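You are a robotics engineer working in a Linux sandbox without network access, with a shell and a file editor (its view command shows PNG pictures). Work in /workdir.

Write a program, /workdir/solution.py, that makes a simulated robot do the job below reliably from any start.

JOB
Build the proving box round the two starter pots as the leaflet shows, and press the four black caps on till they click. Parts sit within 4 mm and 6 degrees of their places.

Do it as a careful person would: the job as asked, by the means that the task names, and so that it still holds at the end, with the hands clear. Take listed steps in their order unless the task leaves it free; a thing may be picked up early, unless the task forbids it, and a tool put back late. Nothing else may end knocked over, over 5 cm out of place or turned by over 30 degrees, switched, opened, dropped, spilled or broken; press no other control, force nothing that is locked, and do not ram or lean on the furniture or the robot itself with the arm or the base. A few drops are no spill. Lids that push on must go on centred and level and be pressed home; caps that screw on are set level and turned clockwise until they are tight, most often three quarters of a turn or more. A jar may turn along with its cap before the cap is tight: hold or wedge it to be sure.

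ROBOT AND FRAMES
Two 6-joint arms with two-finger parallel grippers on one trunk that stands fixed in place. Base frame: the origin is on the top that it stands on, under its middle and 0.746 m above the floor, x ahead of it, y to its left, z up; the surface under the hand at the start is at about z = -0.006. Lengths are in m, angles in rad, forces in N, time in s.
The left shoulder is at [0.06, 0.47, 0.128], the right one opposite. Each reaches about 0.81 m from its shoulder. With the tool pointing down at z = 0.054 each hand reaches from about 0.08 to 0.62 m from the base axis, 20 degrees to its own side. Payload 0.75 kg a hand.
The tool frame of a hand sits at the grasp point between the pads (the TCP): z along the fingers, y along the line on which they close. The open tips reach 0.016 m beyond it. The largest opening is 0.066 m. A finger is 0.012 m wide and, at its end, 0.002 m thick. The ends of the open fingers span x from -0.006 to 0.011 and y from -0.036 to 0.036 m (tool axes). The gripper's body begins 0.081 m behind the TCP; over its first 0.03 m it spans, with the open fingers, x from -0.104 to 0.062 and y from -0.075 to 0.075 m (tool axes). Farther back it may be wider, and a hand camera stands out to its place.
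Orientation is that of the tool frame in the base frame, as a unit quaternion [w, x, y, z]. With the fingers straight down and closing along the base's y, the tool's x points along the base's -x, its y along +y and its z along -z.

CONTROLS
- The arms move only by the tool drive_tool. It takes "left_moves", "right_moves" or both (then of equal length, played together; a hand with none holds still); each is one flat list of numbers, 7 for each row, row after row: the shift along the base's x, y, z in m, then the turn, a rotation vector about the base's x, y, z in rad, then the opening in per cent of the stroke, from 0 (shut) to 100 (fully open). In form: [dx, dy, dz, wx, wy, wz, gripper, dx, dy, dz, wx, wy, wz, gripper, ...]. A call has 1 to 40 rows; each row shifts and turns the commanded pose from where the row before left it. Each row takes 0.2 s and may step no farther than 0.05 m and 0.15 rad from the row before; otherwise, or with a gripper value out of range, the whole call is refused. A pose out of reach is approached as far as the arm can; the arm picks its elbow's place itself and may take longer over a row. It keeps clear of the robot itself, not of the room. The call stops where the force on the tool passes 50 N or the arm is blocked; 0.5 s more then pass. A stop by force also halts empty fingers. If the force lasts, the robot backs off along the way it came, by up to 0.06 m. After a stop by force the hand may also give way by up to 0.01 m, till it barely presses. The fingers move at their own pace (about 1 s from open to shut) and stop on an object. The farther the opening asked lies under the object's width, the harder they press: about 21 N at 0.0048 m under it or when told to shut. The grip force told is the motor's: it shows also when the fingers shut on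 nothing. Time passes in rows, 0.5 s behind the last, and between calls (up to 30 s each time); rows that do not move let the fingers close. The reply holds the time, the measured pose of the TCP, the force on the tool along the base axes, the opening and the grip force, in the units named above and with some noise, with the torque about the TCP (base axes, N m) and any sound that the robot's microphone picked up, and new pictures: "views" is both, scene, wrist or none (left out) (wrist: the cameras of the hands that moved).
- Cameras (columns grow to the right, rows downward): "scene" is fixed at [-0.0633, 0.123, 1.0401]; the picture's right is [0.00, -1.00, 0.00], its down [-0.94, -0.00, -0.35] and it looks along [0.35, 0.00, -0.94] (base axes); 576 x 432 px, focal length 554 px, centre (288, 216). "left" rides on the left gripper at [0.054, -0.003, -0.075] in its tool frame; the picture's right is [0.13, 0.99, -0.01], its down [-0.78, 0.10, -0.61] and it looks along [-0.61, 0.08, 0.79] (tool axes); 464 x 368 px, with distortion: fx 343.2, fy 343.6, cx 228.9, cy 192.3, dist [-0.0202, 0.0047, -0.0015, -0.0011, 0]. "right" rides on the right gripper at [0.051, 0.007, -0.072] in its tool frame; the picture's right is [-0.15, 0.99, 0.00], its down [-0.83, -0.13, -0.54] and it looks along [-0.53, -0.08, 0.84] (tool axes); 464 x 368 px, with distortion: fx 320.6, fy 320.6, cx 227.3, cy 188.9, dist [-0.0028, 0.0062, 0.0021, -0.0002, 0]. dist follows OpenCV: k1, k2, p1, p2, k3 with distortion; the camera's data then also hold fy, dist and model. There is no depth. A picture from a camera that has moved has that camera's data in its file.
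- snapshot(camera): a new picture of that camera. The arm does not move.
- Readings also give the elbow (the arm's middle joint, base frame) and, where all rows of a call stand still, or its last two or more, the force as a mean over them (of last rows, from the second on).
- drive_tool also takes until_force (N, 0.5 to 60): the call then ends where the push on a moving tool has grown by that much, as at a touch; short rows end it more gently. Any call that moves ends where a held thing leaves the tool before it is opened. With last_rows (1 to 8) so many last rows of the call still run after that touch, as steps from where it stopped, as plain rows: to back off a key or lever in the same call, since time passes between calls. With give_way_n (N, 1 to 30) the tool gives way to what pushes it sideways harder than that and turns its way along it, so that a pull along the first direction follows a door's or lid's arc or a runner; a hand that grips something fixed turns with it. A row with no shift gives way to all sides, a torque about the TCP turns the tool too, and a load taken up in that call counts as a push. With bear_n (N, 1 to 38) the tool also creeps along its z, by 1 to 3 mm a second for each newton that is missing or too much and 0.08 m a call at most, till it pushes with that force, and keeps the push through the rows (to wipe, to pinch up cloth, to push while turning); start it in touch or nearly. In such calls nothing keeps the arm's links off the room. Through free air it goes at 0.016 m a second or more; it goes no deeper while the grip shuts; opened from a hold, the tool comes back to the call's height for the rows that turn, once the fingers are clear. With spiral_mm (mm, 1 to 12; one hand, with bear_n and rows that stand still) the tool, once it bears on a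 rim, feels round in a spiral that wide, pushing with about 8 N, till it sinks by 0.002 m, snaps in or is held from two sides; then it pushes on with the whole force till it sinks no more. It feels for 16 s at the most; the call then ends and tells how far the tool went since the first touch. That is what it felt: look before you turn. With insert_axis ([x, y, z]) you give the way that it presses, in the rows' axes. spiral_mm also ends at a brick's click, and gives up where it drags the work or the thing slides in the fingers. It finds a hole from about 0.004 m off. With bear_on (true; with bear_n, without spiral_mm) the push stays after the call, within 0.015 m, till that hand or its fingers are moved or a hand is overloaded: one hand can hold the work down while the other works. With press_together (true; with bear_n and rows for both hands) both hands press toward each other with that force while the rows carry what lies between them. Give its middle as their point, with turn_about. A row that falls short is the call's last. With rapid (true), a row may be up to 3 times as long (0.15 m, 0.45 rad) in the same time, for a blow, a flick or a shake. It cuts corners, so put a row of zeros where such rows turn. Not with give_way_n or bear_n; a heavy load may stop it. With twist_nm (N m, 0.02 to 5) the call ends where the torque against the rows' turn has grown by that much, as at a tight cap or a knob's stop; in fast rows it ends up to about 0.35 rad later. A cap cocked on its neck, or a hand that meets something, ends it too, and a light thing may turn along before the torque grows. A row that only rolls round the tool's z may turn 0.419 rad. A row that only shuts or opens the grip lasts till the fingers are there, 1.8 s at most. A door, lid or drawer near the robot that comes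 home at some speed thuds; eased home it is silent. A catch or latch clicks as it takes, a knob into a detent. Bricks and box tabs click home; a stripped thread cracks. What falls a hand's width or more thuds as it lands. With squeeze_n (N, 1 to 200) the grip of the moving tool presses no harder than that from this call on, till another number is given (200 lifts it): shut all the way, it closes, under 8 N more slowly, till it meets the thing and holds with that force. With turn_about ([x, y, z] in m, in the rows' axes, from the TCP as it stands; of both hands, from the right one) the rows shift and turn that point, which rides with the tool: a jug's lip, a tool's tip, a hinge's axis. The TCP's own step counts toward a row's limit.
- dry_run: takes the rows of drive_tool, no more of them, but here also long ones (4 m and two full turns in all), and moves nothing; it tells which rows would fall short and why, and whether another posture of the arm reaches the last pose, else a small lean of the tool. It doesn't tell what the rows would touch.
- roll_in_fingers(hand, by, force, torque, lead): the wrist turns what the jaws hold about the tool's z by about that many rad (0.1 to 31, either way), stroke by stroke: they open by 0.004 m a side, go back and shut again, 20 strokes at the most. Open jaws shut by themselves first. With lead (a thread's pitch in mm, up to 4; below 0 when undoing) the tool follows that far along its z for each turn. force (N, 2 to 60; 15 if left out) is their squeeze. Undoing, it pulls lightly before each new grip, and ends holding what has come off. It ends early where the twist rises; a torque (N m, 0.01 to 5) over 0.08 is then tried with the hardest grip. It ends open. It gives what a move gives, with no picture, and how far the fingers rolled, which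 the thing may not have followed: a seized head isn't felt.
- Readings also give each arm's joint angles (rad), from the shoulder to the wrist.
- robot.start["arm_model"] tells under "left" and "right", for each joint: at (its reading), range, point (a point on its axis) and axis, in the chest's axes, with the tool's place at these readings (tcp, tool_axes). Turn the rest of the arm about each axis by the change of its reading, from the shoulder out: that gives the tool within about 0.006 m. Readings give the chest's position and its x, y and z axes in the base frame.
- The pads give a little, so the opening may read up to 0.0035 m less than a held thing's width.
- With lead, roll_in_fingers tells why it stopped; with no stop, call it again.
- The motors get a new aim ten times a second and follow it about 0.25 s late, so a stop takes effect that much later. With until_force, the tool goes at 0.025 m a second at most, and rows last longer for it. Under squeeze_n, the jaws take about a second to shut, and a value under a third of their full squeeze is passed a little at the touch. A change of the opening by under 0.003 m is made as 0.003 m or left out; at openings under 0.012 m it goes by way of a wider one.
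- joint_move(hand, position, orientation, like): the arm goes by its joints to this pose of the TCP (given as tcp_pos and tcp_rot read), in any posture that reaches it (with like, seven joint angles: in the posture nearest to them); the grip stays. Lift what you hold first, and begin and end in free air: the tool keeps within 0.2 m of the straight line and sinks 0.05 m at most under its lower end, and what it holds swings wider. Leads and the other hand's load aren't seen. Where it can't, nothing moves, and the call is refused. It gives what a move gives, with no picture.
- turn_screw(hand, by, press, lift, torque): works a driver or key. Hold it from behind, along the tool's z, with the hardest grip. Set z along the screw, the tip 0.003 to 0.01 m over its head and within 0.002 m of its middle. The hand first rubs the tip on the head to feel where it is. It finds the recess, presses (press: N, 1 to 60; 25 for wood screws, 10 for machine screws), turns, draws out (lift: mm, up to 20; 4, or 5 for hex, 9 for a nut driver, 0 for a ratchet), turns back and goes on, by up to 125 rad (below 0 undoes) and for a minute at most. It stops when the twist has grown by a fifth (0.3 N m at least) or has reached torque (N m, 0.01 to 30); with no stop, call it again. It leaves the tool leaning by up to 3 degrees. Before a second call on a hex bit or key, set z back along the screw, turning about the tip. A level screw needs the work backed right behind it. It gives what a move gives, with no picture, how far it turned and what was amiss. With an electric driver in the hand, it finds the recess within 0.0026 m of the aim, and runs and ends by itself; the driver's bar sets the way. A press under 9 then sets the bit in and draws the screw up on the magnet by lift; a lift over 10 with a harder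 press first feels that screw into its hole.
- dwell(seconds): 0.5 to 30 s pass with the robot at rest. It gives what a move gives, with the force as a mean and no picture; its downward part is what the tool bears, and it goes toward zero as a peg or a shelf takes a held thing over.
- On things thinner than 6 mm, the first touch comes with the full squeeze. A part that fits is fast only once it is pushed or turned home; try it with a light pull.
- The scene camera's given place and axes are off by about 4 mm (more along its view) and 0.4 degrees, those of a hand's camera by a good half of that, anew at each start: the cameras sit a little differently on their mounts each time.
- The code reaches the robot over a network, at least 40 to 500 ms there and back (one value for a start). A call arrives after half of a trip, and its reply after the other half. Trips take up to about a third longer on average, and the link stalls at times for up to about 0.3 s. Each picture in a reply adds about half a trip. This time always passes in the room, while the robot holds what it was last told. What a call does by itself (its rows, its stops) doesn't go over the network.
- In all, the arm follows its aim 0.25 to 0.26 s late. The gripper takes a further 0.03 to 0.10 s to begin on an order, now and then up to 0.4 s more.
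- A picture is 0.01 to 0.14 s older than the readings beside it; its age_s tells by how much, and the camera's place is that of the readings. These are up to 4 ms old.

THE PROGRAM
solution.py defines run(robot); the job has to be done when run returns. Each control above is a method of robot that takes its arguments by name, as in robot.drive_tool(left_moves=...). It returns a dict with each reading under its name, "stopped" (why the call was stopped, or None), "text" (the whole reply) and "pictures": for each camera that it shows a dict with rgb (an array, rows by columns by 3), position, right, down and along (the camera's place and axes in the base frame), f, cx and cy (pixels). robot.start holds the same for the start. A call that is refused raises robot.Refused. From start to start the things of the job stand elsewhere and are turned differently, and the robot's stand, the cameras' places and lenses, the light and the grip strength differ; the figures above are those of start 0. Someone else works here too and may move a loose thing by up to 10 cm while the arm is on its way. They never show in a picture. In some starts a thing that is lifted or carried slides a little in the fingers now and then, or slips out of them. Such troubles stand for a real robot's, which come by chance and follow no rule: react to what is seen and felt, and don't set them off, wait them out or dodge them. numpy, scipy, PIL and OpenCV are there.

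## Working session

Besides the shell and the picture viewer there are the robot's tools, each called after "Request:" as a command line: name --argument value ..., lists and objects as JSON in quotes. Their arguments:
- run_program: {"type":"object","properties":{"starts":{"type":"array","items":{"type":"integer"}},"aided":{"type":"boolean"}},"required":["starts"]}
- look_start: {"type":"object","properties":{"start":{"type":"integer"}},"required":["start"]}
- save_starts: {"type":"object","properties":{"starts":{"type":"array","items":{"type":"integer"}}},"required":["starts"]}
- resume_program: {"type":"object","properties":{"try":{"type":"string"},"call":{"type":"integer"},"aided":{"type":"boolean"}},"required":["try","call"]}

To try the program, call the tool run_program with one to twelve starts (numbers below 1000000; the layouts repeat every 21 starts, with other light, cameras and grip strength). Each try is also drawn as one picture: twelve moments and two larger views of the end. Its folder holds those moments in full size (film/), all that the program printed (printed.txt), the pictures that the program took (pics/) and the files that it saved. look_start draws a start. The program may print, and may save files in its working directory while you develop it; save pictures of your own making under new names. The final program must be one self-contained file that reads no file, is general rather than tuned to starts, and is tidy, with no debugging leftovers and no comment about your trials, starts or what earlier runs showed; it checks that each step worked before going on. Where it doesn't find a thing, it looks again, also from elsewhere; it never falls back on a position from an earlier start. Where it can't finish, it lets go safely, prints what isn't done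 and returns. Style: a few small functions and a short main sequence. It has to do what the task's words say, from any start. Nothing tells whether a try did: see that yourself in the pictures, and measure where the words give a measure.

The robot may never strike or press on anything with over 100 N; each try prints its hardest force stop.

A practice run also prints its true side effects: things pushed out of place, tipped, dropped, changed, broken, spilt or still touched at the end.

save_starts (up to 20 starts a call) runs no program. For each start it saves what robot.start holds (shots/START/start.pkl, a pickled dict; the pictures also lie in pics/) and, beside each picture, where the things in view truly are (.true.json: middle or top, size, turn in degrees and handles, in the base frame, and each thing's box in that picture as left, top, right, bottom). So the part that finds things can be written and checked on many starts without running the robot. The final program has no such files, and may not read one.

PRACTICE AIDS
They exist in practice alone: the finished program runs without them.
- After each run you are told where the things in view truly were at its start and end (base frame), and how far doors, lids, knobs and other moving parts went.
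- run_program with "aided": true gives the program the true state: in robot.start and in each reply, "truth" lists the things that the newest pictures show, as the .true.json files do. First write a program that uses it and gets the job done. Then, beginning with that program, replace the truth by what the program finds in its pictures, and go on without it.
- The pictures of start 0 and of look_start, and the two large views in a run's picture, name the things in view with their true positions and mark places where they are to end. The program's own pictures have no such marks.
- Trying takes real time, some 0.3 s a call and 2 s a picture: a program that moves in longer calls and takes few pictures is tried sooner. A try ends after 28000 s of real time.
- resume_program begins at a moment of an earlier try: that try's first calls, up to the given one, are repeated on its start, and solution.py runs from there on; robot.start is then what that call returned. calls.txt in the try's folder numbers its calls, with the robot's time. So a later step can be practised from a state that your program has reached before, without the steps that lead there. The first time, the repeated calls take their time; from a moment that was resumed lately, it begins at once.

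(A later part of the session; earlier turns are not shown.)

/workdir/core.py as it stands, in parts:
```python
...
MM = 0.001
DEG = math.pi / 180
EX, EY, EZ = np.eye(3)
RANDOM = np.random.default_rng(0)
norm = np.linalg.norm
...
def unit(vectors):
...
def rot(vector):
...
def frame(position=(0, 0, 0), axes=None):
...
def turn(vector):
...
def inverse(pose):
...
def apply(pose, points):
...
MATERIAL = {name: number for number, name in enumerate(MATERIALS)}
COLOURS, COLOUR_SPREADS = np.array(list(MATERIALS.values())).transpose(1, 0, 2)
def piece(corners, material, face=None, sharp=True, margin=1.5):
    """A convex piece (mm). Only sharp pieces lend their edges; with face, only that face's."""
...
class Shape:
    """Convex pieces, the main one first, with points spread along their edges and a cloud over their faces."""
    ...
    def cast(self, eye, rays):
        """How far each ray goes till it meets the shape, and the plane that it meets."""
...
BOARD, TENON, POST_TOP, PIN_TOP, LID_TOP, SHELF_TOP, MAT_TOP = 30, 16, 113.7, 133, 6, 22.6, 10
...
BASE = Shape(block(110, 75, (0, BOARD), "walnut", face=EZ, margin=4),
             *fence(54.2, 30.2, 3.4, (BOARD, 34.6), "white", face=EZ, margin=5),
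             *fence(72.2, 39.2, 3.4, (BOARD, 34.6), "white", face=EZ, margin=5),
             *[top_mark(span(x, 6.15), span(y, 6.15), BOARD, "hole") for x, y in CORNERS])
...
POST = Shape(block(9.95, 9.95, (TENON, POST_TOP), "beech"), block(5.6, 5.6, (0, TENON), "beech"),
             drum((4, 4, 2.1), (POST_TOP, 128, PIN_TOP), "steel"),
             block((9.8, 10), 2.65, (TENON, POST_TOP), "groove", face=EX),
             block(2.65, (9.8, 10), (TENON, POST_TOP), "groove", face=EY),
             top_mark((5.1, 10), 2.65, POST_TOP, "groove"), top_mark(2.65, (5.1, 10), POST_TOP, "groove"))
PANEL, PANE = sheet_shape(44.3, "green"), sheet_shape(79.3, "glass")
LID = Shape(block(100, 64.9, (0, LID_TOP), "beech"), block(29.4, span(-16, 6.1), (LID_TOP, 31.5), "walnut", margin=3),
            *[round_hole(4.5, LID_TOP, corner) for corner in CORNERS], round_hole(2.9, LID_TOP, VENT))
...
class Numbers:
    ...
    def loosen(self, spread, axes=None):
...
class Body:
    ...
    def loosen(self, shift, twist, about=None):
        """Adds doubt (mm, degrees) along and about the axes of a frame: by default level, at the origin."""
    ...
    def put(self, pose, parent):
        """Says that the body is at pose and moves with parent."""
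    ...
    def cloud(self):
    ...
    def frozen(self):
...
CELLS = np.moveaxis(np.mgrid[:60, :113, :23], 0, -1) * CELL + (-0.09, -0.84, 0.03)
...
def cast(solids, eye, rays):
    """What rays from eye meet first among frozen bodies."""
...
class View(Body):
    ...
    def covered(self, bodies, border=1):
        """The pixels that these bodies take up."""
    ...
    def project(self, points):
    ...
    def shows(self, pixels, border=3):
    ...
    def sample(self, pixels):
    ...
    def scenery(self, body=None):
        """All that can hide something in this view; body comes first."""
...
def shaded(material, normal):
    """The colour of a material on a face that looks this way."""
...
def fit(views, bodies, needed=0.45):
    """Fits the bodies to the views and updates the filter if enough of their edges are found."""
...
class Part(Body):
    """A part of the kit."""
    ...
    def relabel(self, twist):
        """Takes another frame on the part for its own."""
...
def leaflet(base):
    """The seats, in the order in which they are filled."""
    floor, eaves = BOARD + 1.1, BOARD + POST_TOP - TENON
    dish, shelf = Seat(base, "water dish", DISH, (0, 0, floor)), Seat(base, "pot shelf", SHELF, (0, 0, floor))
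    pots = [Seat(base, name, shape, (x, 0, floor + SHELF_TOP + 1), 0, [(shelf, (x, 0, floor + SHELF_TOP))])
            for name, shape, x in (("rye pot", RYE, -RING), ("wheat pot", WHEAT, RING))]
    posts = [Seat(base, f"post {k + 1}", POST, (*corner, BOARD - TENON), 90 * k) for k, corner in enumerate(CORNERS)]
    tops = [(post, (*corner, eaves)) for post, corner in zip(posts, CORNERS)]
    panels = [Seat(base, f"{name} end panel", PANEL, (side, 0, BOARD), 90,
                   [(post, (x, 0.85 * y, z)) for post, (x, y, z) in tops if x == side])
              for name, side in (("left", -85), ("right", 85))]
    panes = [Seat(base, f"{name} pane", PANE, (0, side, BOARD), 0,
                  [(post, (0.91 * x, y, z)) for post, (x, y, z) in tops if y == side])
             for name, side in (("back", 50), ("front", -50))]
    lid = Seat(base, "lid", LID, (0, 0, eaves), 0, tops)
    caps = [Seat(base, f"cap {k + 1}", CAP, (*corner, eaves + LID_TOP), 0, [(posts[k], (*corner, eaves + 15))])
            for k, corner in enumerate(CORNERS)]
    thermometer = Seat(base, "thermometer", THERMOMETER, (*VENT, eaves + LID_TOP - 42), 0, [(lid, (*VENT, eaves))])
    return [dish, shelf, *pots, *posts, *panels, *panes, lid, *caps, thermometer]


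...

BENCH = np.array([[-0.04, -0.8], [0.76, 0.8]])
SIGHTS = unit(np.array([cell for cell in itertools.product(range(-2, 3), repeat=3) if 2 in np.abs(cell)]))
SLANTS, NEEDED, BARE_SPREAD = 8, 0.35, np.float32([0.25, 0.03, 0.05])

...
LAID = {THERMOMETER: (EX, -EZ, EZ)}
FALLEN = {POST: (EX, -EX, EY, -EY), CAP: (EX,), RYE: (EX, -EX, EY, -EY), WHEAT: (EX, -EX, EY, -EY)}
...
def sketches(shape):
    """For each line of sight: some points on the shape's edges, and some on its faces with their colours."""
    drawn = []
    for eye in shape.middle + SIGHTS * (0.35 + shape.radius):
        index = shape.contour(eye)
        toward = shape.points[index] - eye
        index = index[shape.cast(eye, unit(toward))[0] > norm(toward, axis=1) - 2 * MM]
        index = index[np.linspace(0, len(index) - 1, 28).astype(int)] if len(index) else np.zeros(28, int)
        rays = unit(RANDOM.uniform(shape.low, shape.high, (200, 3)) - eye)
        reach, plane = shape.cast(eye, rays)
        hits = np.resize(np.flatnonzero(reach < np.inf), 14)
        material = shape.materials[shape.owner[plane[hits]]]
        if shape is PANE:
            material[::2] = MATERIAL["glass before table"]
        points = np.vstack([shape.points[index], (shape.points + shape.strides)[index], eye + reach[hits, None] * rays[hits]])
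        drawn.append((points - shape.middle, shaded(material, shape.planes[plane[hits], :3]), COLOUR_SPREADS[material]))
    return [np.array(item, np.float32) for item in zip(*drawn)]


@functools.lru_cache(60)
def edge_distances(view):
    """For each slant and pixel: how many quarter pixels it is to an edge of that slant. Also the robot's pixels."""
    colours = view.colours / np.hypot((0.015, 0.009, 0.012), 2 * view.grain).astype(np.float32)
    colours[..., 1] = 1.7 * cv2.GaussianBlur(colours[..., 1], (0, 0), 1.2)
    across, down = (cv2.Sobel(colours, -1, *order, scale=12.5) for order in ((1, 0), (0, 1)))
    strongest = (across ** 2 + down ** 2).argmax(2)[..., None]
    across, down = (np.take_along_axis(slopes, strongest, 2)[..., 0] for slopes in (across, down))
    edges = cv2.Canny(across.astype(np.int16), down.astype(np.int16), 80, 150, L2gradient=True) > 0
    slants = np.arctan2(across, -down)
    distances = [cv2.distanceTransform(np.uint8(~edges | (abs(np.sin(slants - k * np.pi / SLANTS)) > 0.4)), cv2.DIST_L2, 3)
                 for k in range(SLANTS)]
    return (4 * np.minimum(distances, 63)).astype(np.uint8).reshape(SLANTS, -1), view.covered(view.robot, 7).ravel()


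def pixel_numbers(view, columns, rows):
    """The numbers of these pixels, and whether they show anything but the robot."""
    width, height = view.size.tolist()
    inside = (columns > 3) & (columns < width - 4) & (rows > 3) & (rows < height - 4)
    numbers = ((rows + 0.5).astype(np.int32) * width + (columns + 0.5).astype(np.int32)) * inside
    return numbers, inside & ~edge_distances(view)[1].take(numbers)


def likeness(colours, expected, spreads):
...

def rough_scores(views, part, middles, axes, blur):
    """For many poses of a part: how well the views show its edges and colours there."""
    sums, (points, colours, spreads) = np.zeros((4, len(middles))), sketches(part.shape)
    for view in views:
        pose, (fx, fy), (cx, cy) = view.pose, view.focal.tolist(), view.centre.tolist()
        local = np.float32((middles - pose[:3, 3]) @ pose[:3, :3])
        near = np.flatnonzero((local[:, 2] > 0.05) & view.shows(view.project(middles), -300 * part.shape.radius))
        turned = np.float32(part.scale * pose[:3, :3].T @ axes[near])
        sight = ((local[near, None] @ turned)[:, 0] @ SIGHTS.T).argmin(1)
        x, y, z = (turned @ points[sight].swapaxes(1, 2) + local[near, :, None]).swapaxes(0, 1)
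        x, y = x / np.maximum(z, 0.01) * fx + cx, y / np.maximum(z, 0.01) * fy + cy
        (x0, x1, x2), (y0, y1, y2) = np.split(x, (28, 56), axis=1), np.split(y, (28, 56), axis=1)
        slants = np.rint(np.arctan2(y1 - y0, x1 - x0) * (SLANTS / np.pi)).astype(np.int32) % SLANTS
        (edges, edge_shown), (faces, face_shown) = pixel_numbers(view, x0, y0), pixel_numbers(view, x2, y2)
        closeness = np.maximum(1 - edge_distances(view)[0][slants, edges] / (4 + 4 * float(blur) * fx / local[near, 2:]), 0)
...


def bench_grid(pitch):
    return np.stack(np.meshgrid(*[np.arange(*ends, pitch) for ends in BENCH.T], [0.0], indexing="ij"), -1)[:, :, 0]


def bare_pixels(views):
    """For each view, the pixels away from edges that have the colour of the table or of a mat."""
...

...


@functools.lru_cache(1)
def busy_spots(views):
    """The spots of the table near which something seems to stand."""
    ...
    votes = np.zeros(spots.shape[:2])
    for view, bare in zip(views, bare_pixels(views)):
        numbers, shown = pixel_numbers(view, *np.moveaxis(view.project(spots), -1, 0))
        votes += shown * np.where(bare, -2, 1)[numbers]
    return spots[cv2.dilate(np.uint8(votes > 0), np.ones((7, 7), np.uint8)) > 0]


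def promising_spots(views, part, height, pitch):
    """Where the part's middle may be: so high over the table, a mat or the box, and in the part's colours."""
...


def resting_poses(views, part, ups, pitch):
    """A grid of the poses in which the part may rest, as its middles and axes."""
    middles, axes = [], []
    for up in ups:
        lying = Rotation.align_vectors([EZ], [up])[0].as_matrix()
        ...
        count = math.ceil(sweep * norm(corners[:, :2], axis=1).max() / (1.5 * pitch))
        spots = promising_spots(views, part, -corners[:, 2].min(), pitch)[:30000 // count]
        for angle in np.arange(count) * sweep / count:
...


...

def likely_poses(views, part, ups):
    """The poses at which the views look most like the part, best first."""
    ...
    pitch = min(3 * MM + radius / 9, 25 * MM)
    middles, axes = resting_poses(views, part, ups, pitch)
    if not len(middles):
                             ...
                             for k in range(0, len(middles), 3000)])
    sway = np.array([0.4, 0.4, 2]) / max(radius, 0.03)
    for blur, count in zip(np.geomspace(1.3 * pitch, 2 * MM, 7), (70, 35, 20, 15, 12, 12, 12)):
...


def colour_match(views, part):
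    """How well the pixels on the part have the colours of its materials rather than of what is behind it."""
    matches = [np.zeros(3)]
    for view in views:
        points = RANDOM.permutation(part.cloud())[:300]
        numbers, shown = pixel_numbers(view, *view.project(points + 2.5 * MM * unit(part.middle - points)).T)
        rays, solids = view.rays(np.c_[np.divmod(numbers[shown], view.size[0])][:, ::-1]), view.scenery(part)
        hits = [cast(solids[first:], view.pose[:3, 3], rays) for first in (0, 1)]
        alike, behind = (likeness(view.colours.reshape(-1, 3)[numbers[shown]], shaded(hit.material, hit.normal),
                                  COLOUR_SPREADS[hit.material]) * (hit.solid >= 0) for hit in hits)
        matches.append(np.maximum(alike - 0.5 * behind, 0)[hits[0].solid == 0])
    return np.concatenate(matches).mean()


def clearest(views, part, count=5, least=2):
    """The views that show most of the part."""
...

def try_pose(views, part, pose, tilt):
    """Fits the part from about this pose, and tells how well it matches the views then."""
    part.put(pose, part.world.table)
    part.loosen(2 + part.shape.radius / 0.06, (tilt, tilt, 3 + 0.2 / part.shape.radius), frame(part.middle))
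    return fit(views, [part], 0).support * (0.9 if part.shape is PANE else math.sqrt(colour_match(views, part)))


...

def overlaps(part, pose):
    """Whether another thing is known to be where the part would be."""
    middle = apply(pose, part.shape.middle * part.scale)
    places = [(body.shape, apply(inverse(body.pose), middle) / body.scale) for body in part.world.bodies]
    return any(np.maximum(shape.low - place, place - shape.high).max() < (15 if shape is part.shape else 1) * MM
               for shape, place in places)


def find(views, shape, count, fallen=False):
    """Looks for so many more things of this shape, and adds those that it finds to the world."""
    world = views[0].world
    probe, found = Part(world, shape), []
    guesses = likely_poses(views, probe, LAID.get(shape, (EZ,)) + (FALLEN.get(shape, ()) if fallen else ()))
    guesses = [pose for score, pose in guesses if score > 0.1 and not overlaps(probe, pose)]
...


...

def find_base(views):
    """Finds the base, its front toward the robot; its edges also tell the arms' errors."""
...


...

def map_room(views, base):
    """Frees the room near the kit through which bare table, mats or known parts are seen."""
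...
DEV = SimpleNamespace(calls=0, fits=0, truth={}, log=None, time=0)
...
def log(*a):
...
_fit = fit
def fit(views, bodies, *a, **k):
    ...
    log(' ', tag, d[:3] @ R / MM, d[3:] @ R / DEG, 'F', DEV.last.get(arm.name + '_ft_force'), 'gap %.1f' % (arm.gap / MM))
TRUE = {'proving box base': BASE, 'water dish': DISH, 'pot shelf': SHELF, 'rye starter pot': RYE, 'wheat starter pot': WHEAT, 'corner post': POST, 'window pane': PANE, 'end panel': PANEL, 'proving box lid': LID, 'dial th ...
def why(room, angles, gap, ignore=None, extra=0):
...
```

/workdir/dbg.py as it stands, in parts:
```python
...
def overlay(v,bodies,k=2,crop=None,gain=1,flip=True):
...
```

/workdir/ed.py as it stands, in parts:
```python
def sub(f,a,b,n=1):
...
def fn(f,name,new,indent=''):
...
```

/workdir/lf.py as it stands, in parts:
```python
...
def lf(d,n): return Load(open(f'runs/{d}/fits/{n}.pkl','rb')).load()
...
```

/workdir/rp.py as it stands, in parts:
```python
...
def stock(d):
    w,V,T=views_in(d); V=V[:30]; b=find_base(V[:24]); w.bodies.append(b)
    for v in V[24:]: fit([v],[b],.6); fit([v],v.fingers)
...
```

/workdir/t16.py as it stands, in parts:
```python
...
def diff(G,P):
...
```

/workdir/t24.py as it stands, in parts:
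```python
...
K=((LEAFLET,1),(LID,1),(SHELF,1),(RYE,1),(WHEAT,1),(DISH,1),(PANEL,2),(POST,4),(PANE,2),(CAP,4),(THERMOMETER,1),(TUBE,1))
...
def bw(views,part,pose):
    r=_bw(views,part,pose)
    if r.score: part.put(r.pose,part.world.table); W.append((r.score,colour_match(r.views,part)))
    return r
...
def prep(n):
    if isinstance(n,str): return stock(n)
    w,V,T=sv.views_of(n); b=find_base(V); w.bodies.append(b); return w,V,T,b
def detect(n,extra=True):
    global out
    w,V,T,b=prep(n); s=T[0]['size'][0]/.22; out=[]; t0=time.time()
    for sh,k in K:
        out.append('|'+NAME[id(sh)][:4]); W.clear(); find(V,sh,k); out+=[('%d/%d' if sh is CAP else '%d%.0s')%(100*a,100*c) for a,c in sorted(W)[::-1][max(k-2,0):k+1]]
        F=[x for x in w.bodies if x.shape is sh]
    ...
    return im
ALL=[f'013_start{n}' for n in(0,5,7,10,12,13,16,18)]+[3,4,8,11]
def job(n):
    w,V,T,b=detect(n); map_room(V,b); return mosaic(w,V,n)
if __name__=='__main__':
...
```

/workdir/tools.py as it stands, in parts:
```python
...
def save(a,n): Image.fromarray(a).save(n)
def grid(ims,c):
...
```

View /tmp/o.png

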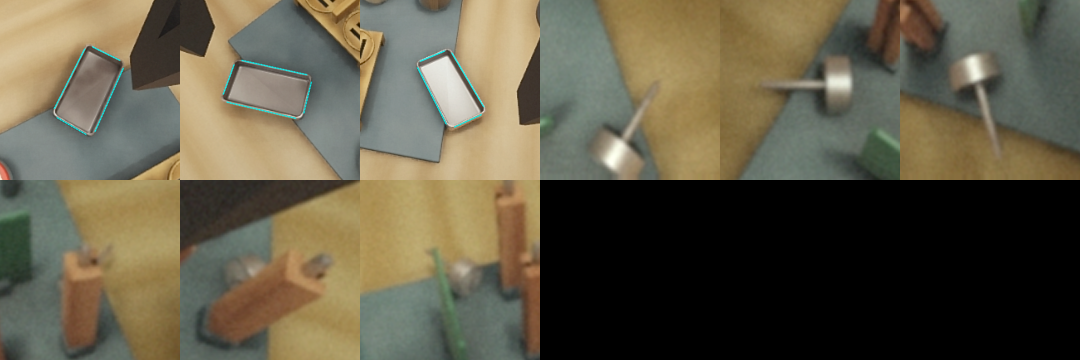

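```bash
cd /workdir && python3 - <<'E'
from ed import *
sub('k_find','eye + reach[hits, None] * rays[hits]])','eye + (np.minimum(reach, 1) * rays.T).T[hits]])')
fn('k_find','edge_distances','''class Study:
    """What a search needs to know of each pixel of a view."""

    def __init__(self, view, ground):
        self.view, self.colours, self.distances = view, view.colours.reshape(-1, 3), edge_distances(view)
        self.bare = (likeness(self.colours[:, None], ground, BARE_SPREAD).max(1) > 0.2) & (self.distances.min(0) > 16)
        self.hide([], 0)

    def hide(self, bodies, margin):
        """From now on, all that lies behind the robot, or behind or just before these bodies, counts as unseen."""
        view, (width, height) = self.view, self.view.size.tolist()
        rays = view.rays(np.mgrid[1.5:height:4, 1.5:width:4][::-1].reshape(2, -1).T)
        reach = cast([body.frozen() for body in bodies], view.pose[:3, 3], rays).reach
        depths = np.minimum(reach, 9) * (rays @ view.pose[:3, 2]) - margin
        depths = cv2.resize(depths.reshape(-1, (width + 2) // 4), (width, height), interpolation=cv2.INTER_NEAREST)
        self.horizon = np.float16(np.where(view.covered(view.robot, 7), -9, depths)).ravel()

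    def pixels(self, x, y, z):
        """For points in the camera's frame: their pixels' numbers, whether they are seen, their columns and rows."""
        (fx, fy), (cx, cy), (width, height) = (item.tolist() for item in (self.view.focal, self.view.centre, self.view.size))
        columns, rows = x / np.maximum(z, 0.001) * fx + cx, y / np.maximum(z, 0.001) * fy + cy
        inside = (columns > 3) & (columns < width - 4) & (rows > 3) & (rows < height - 4)
        numbers = ((rows + 0.5).astype(np.int32) * width + (columns + 0.5).astype(np.int32)) * inside
        return numbers, inside & (z < self.horizon.take(numbers)), columns, rows

    def look_up(self, points):
        return self.pixels(*np.moveaxis(apply(inverse(self.view.pose), points), -1, 0))[:2]


def edge_distances(view):
    """For each slant and pixel: how many quarter pixels it is to an edge of that slant."""
    colours = view.colours / np.hypot((0.015, 0.009, 0.012), 2 * view.grain).astype(np.float32)
    colours[..., 1] = 1.7 * cv2.GaussianBlur(colours[..., 1], (0, 0), 1.2)
    across, down = (cv2.Sobel(colours, -1, *order, scale=12.5) for order in ((1, 0), (0, 1)))
    strongest = (across ** 2 + down ** 2).argmax(2)[..., None]
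    across, down = (np.take_along_axis(slopes, strongest, 2)[..., 0] for slopes in (across, down))
    edges = cv2.Canny(across.astype(np.int16), down.astype(np.int16), 80, 150, L2gradient=True) > 0
    slants = np.arctan2(across, -down)
    distances = [cv2.distanceTransform(np.uint8(~edges | (abs(np.sin(slants - k * np.pi / SLANTS)) > 0.4)), cv2.DIST_L2, 3)
                 for k in range(SLANTS)]
    return (4 * np.minimum(distances, 63)).astype(np.uint8).reshape(SLANTS, -1)''')
fn('k_find','pixel_numbers','''def ground_colours(views):
    """The colours that the table and the mats have in these views."""
    colours, found = np.vstack([view.colours[::9, ::9].reshape(-1, 3) for view in views]), []
    for material in (MATERIAL["table"], MATERIAL["mat"]):
        colour = COLOURS[material]
        for spread in np.geomspace(1.5 * COLOUR_SPREADS[material], BARE_SPREAD, 8):
            colour = np.average(colours, 0, likeness(colours, colour, 0.6 * spread) + 1e-12)
        found.append(colour)
    return np.float32(found)


def studied(views):
    grounds = {arm: ground_colours([view for view in views if view.arm is arm]) for arm in {view.arm for view in views}}
    return [Study(view, grounds[view.arm]) for view in views]''')
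fn('k_find','rough_scores','''def rough_scores(studies, part, middles, axes, blur):
    """For many poses of a part: how well the views show its edges and colours there."""
    sums, (points, colours, spreads) = np.zeros((4, len(middles))), sketches(part.shape)
    for study in studies:
        view, pose = study.view, study.view.pose
        local = np.float32((middles - pose[:3, 3]) @ pose[:3, :3])
        near = np.flatnonzero((local[:, 2] > 0.05) & view.shows(view.project(middles), -300 * part.shape.radius))
        turned = np.float32(part.scale * pose[:3, :3].T @ axes[near])
        sight = ((local[near, None] @ turned)[:, 0] @ SIGHTS.T).argmin(1)
        numbers, shown, x, y = study.pixels(*(turned @ points[sight].swapaxes(1, 2) + local[near, :, None]).swapaxes(0, 1))
        slants = np.rint(np.arctan2(y[:, AHEAD] - y[:, EDGES], x[:, AHEAD] - x[:, EDGES]) * (SLANTS / np.pi))
        distances = study.distances[slants.astype(np.int32) % SLANTS, numbers[:, EDGES]]
        closeness = np.maximum(1 - distances / (4 + float(4 * blur * view.focal[0]) / local[near, 2:]), 0)
        alike = likeness(study.colours.take(numbers[:, FACES], 0), colours[sight], spreads[sight])
        terms = (closeness * shown[:, EDGES], shown[:, EDGES], alike * shown[:, FACES], shown[:, FACES])
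        sums[:, near] += np.array([term.mean(1) for term in terms]) * (0.4 / norm(local[near], axis=1)) ** 2
    return sums[0] / (sums[1] + 0.3) * np.sqrt(sums[2] / (sums[3] + 0.3))''')
sub('k_find','SLANTS, NEEDED,','EDGES, AHEAD, FACES = slice(0, 28), slice(28, 56), slice(56, 70)\nSLANTS, NEEDED,')
fn('k_find','bench_grid',''); fn('k_find','bare_pixels','')
sub('k_find','BENCH = np.array([[-0.04, -0.8], [0.76, 0.8]])','BENCH = np.moveaxis(np.mgrid[-0.04:0.72:0.004, -0.76:0.76:0.004, :1], 0, -1)[:, :, 0]')
fn('k_find','busy_spots','''def busy_spots(studies):
    """The spots of the table near which something unknown seems to stand."""
    votes = np.zeros(BENCH.shape[:2])
    for study in studies:
        numbers, shown = study.look_up(BENCH)
        votes += shown * np.where(study.bare[numbers], -2, 1)
    return BENCH[cv2.dilate(np.uint8(votes > 0), np.ones((9, 9), np.uint8)) > 0]''')
fn('k_find','promising_spots','''def promising_spots(studies, part, spots, pitch):
    """Those of these places for its middle that show the part's colours, best first. Over the box they lie higher."""
    for body in part.world.bodies:
        if body.shape in (BASE, LID):
            over = (abs(apply(inverse(body.pose), spots)) < body.shape.high * body.scale)[:, :2].all(1)
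            top = body.pose[2, 3] + body.shape.pieces[0].corners[:, 2].max() * body.scale
            spots = np.vstack([spots, spots[over] + (top - part.world.table.pose[2, 3] - 3 * MM) * EZ])
    materials, votes = np.unique(part.shape.materials), np.zeros(len(spots))
    if part.shape is PANE:
        materials = [*materials, MATERIAL["glass before table"]]
    for study in studies:
        numbers, shown = study.look_up(spots)
        alike = likeness(study.colours[numbers[shown], None], COLOURS[materials] - 0.2 * EX, COLOUR_SPREADS[materials] + 0.1 * EX)
        votes[shown] += alike.max(1) - 0.35 - 0.2 * study.bare[numbers[shown]]
    spots = spots[np.argsort(-votes)[:(votes > 0).sum()]]
    return spots[np.sort(np.unique(np.floor(spots / pitch) @ (1, 1e3, 1e6), return_index=True)[1])]''')
sub('k_find','def resting_poses(views,','def resting_poses(studies,')
sub('k_find','''    middles, axes = [], []
    for up''','''    middles, axes, busy = [], [], busy_spots(studies) + part.world.table.pose[:3, 3] + MAT_TOP / 2 * MM * EZ
    for up''')
sub('k_find','promising_spots(views, part, -corners[:, 2].min(), pitch)','promising_spots(studies, part, busy - corners[:, 2].min() * EZ, pitch)')
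sub('k_find','def likely_poses(views,','def likely_poses(studies,')
sub('k_find','= resting_poses(views,','= resting_poses(studies,')
sub('k_find','rough_scores(views,','rough_scores(studies,',0)
fn('k_find','colour_match','''def colour_match(views, part):
    """How well the pixels on the part have the colours of its materials rather than of what is behind it."""
    matches = [np.zeros(3)]
    for view in views:
        points = RANDOM.permutation(part.cloud())[:300]
        pixels = view.project(points + 2.5 * MM * unit(part.middle - points))
        pixels, solids = np.rint(pixels[view.shows(pixels)]).astype(int), view.scenery(part)
        hits = [cast(solids[first:], view.pose[:3, 3], view.rays(pixels)) for first in (0, 1)]
        alike, behind = (likeness(view.colours[pixels[:, 1], pixels[:, 0]], shaded(hit.material, hit.normal),
                                  COLOUR_SPREADS[hit.material]) * (hit.solid >= 0) for hit in hits)
        matches.append(np.maximum(alike - 0.5 * behind, 0)[hits[0].solid == 0])
    return np.concatenate(matches).mean()''')
fn('k_find','find','''def find(studies, shape, count, fallen=False):
    """Looks for so many more things of this shape, and adds those that it finds to the world."""
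    views, world = [study.view for study in studies], studies[0].view.world
    probe, found = Part(world, shape), []
    for study in studies:
        study.hide([body for body in world.bodies if body.shape is not PANE], -0.05 if fallen else 0.04)
    guesses = likely_poses(studies, probe, LAID.get(shape, (EZ,)) + (FALLEN.get(shape, ()) if fallen else ()))
    guesses = [pose for score, pose in guesses if score > 0.1 and not overlaps(probe, pose)]
    for way in sorted((best_way(views, probe, pose) for pose in guesses[:count + 3]), key=lambda way: -way.score):
        if len(found) < count and way.score > NEEDED and not overlaps(probe, way.pose):
            found.append(Part(world, shape))
            try_pose(way.views, found[-1], way.pose, way.tilt)
            world.bodies.append(found[-1])
    return found''')
sub('l_survey','''def find_base(views):''','''def find_base(studies):''')
sub('l_survey','''    world = views[0].world
    base = Part(world, BASE)
    guesses = [(*guess, view) for view in views for guess in likely_poses([view], base, (EZ,))[:1]]''','''    views, world = [study.view for study in studies], studies[0].view.world
    base = Part(world, BASE)
    guesses = [(*guess, study.view) for study in studies for guess in likely_poses([study], base, (EZ,))[:1]]''')
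sub('l_survey','def map_room(views, base)','def map_room(studies, base)')
sub('l_survey','''    for view, bare in zip(views, bare_pixels(views)):
        numbers, shown = pixel_numbers(view, *np.moveaxis(view.project(CELLS), -1, 0))
        votes += shown * np.where(view.covered(kit, 15).ravel(), -0.6, np.where(bare, -1.3, 1))[numbers]''','''    for study in studies:
        study.hide([], 0)
        numbers, shown = study.look_up(CELLS)
        votes += shown * np.where(study.view.covered(kit, 15).ravel(), -0.6, np.where(study.bare, -1.3, 1))[numbers]''')
E
sed -i 's/find_base(V\[:24\])/find_base(studied(V[:24]))/' rp.py; sed -i 's/find_base(V)/find_base(studied(V))/; s/t0=time.time()$/t0=time.time(); w.S=S=studied(V)/; s/find(V,sh,k)/find(S,sh,k)/; s/map_room(V,b)/map_room(w.S,b)/; s/+\[3,4,8,11\]/+[3,11]/' t24.py;  time python3 t24.py
```

```text
013_start0 26s s-0.004 |LEAF 65 27 |LID 67 24 |SHEL 68 14 |RYE 62 11 |WHEA 57 11 |DISH 61 46 |PANE 62 53 30 |POST 60 56 7 |PANE 50 49 35 |CAP 66/71 64/72 31/84 |THER 72 21 |TUBE 47 24
013_start5 31s s-0.004 |LEAF 66 23 |LID 69 21 |SHEL 77 31 |RYE 57 31 |WHEA 65 14 |DISH 65 43 |PANE 61 58 31 |POST 59 56 13 |PANE 57 55 31 |CAP 68/67 64/54 35/37 |THER 68 35 |TUBE 47 29
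013_start7 32s s-0.002 |LEAF 67 38 |LID 65 26 |SHEL 74 27 |RYE 58 21 |WHEA 54 14 |DISH 59 50 |PANE 49 46 33 |POST 51 45 21 ERR1mm,90deg |PANE 50 43 42 ERR60mm,0deg |CAP 64/63 62/67 30/50 |THER 64 30 |TUBE 41 23
013_start10 31s s-0.003 |LEAF 63 18 |LID 71 34 |SHEL 71 31 |RYE 58 26 |WHEA 60 13 |DISH 62 51 |PANE 61 61 36 |POST 55 54 16 |PANE 53 45 35 ERR5mm,-0deg |CAP 67/65 65/60 22/31 |THER 66 38 |TUBE 45
013_start12 31s s-0.004 |LEAF 65 14 |LID 64 27 |SHEL 74 24 |RYE 63 29 |WHEA 63 14 |DISH 65 35 |PANE 58 48 35 |POST 46 44 20 ERR2mm,-88deg |PANE 54 43 35 |CAP 68/70 65/72 28/60 |THER 64 26 |TUBE 50 26
013_start13 30s s+0.003 |LEAF 66 21 |LID 76 27 |SHEL 72 24 |RYE 68 13 |WHEA 63 15 |DISH 65 47 |PANE 67 64 42 |POST 61 34 20 COUNT3 ERR67mm,-90deg |PANE 58 57 56 ERR61mm,-0deg |CAP 79/76 79/73 33/50 |THER 71 34 |TUBE 56 32
013_start16 31s s-0.005 |LEAF 69 41 |LID 79 35 |SHEL 75 28 |RYE 67 31 |WHEA 69 15 |DISH 62 44 |PANE 60 60 29 |POST 50 47 11 |PANE 54 43 32 |CAP 74/75 66/57 25/33 |THER 68 34 |TUBE 51 25
013_start18 31s s-0.000 |LEAF 61 29 |LID 72 18 |SHEL 74 24 |RYE 67 31 |WHEA 63 20 |DISH 64 42 |PANE 62 61 40 |POST 45 25 25 COUNT3 ERR1mm,-90deg ERR66mm,90deg |PANE 53 52 37 |CAP 63/64 58/67 30/30 |THER 68 21 |TUBE 46 28
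3 24s s-0.006 |LEAF 63 46 |LID 63 31 |SHEL 55 29 |RYE 67 29 |WHEA 65 15 |DISH 73 39 |PANE 67 60 31 |POST 57 57 18 |PANE 56 53 46 |CAP 75/70 71/63 32/36 |THER 57 38 |TUBE 48 19
11 24s s-0.003 |LEAF 72 33 |LID 70 30 |SHEL 69 17 |RYE 69 30 |WHEA 68 12 |DISH 69 50 |PANE 59 58 35 |POST 56 56 29 ERR2mm,-89deg |PANE 60 50 41 |CAP 74/76 70/58 |THER 70 30 |TUBE 47 29
real	2m45.599s
user	5m21.711s
sys	0m1.489s
```

```bash
cd /workdir && python3 - <<'E'
from ed import *
sub('k_find','''    part.loosen(2 + part.shape.radius / 0.06, (tilt, tilt, 3 + 0.2 / part.shape.radius), frame(part.middle))''','''    girth = norm((part.cloud() - part.middle)[:, :2], axis=1).max()
    part.loosen(2 + part.shape.radius / 0.06, (tilt, tilt, 2 + 0.2 / girth), frame(part.middle))''')
sub('k_find','np.array([0.4, 0.4, 2]) / max(radius, 0.03)','np.array([0.3, 0.3, 6 if part.shape is POST else 2]) / max(radius, 0.03)')
E
cat > t26.py <<'E'
from t25 import *
import multiprocessing as mp
np.set_printoptions(precision=3)
def j(n):
    I=[]; w,V,T,b=prep(n); S=studied(V)
    for sh,k in K[:1]+K[6:8]: W.clear(); find(S,sh,k); print(n,np.array(W)[:,0])
    for r in range(3):
        F=find(S,PANE,3); print([ (p.pose[:3,3],p.pose[2,:2]) for p in F])
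        for p in F: w.bodies.remove(p)
    for d in F: I+=[overlay(v,[d],1,(d.middle,100)) for v in clearest(V,d)][:2]
    return I
save(grid(sum(mp.Pool(2).map(j,['013_start13','013_start7']),[]),6),'/tmp/o.png')
E
python3 t26.py | sed 's/array//g'
```

```text
013_start13 [0.664 0.371 0.189 0.21 ]
013_start13 [0.694 0.618 0.414 0.483 0.406]
013_start13 [0.669 0.627 0.623 0.628 0.172 0.253 0.16 ]
[(([ 0.539, -0.333,  0.003]), ([ 0.01 , -0.043])), (([ 0.48 , -0.346,  0.002]), ([ 0.004, -0.048]))]
[(([ 0.539, -0.334,  0.002]), ([ 0.01 , -0.043])), (([ 0.48 , -0.346,  0.002]), ([ 0.004, -0.045]))]
[(([ 0.539, -0.334,  0.002]), ([ 0.009, -0.043])), (([ 0.48 , -0.346,  0.002]), ([ 0.004, -0.048])), (([ 0.425, -0.401,  0.003]), ([ 0.026, -0.033]))]
```

View /tmp/o.png

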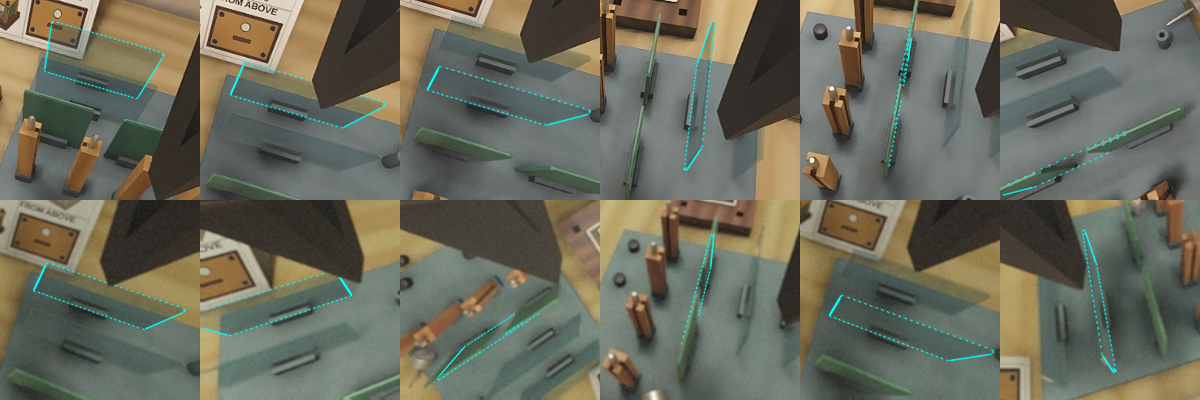

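```bash
cd /workdir
python3 - <<'E'
from ed import *
fn('k_find','overlaps','''def overlaps(part, pose):
    """Whether another thing is known to be where the upper half of the part would be."""
    points = apply(pose, part.shape.cloud * part.scale)
    known = cKDTree(np.vstack([body.cloud() for body in part.world.bodies]), balanced_tree=False)
    gaps = known.query(points[points[:, 2] >= np.median(points[:, 2])], distance_upper_bound=7 * MM)[0]
    return np.isfinite(gaps).mean() > 0.3''')
sub('k_find','def try_pose(','''def face_grooves(views, post):
    """Turns a post's frame by quarter turns till its grooves are where the views show them; tells if it did."""
    rows = [(7.6, POST_TOP)] * 2 + [(10, height) for height in (108, 90, 70, 50)]
    spots = np.array([(x, y, z) for x, z in rows for y in (-6, 0, 6)]) * MM * post.scale
    spots = np.vstack([apply(post.pose @ turn(EZ * side * np.pi / 2), spots) for side in range(4)])
    grooved = np.zeros(4)
    for view in views:
        pixels, toward = view.project(spots), spots - view.pose[:3, 3]
        gaps = cast(view.scenery(post), view.pose[:3, 3], unit(toward)).reach - norm(toward, axis=1)
        seen = (view.shows(pixels) & (abs(gaps) < MM)).reshape(4, -1, 3).all(2)
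        left, middle, right = np.log(view.sample(pixels) + 10).reshape(4, -1, 3, 3).transpose(2, 0, 1, 3)
        darkness = (np.minimum(left, right) - middle)[..., 0]
        width = norm(np.diff(pixels.reshape(4, -1, 3, 2), axis=2)[:, :, 0], axis=2)
        grooved += (seen * np.clip(width - 1.5, 0, 5) * np.clip(darkness - 0.05, -0.06, 0.12)).sum(1)
    quarters = (grooved + np.roll(grooved, -1) + (0.1, 0, 0, 0)).argmax()
    post.relabel(turn(EZ * quarters * np.pi / 2))
    DEV.g = grooved
    return quarters > 0


def try_pose(''')
E
cat > t26.py <<'E'
from t25 import *
import multiprocessing as mp, re
from lf import lf
np.set_printoptions(precision=1)
def j(n):
    w,V,T,b=prep(n); o=[]; P=[]
    for t in T:
        if t['name'] in ('corner post','end panel'):
            p=Part(w,TRUE[t['name']]); R=rot(EZ*t['yaw']*DEG); p.put(frame(t['centre']-R@(p.shape.low+p.shape.high)/2*w.scale,R),w.table); p.loosen(3,1.5); w.bodies.append(p); P.append(p)
    for p in P: fit(clearest(V,p),[p],0)
    for p in P:
        if p.shape is POST: o.append(('BAD' if face_grooves(V,p) else '')+str(DEV.g))
    print(n,*o)
mp.Pool(2).map(j,ALL)
for d in ('011_start0','011_start1','011_start7'):
    o=[]
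    for l in open(f'runs/{d}/dev.txt'):
        if 'end panel' in l: break
        m=re.search(r'fit#(\d+) POST (\w+)',l)
        if m:
            V,B,a,kw=lf(d,int(m[1])); core._fit(V,B,*a,**kw); o.append(('BAD' if face_grooves(V,B[0]) else '')+m[2]+str(DEV.g))
    print(d,re.sub(' +',' ',' '.join(o)))
E
python3 t26.py
```

```text
013_start7 [10.4 13.7 -4.1 -6.1] [ 9.9 12.9 -3.2 -0.6] [ 6.2  7.  -3.7 -2.5] [ 3.4  6.4 -5.1 -3.3]
013_start10 [15.  12.2 -6.5 -7.4] [ 9.7 12.7 -5.7 -3.8] [ 7.8  9.2 -4.8 -3.6] [ 8.2 11.8 -4.8 -5.4]
013_start16 [14.4 10.4 -3.2 -6.3] [12.9 12.8 -5.5 -2.5] [ 3.6  5.4 -4.4 -1.9] [ 6.   7.  -4.8 -5.3]
013_start18 [16.2  7.4 -4.4 -9.3] [12.9 16.6 -4.8 -1.7] [ 7.3 10.6 -4.7 -3.7] [ 5.   6.4 -5.8 -4. ]
013_start0 [ 6.4 -0.  -2.5 -7.1] [ 3.6  5.3 -3.6 -2.3] [ 5.1  6.7 -2.8 -3.2] [ 7.9  5.2 -3.6 -2.8]
013_start5 [ 15.8   4.5  -5.4 -12.5] [ 2.4  8.5 -5.9 -3.3] [15.1  6.6 -3.8 -5.8] [10.1 11.5 -2.5 -2.9]
013_start12 [ 8.  10.2 -5.7 -5.7] [10.2 12.1 -3.5 -0.8] [ 5.4  8.9 -3.3 -2.9] [ 3.6  5.7 -5.1 -3.6]
013_start13 [ 7.1 11.3 -6.1 -6.2] [13.1 11.9 -2.7 -2.3] [ 7.3  6.6 -4.8 -2.4] [ 8.5  6.5 -4.9 -4.5]
3 [12.   5.6 -2.8 -2.3] [ 7.   2.4 -2.5 -1.8] [ 4.6  9.3 -3.9 -2.8] [ 9.9  2.3 -4.1 -7.4]
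11 [14.2  5.3 -2.8 -2.6] [10.5  6.7 -2.2 -1.3] [ 6.8  9.1 -4.8 -3.7] [ 12.7   1.2  -4.7 -10.4]Traceback (most recent call last):
  File "/workdir/t26.py", line 21, in <module>
    V,B,a,kw=lf(d,int(m[1])); core._fit(V,B,*a,**kw); o.append(('BAD' if face_grooves(V,B[0]) else '')+m[2]+str(DEV.g))
                              ~~~~~~~~~^^^^^^^^^^^^^
  File "/workdir/core.py", line 773, in fit
    memory, modes = world.remember(), free_modes(views, bodies)
                                      ~~~~~~~~~~^^^^^^^^^^^^^^^
  File "/workdir/core.py", line 763, in free_modes
    motions = [item.motion() for item in [*views, *bodies]]
               ~~~~~~~~~~~^^
  File "/workdir/core.py", line 459, in motion
    self.locate(motion)
    ~~~~~~~~~~~^^^^^^^^
  File "/workdir/core.py", line 443, in locate
    pose = item.extend(pose, motion)
  File "/workdir/core.py", line 426, in extend
    if self.basis is not self.errors.value:
       ^^^^^^^^^^
AttributeError: 'Posture' object has no attribute 'basis'
```

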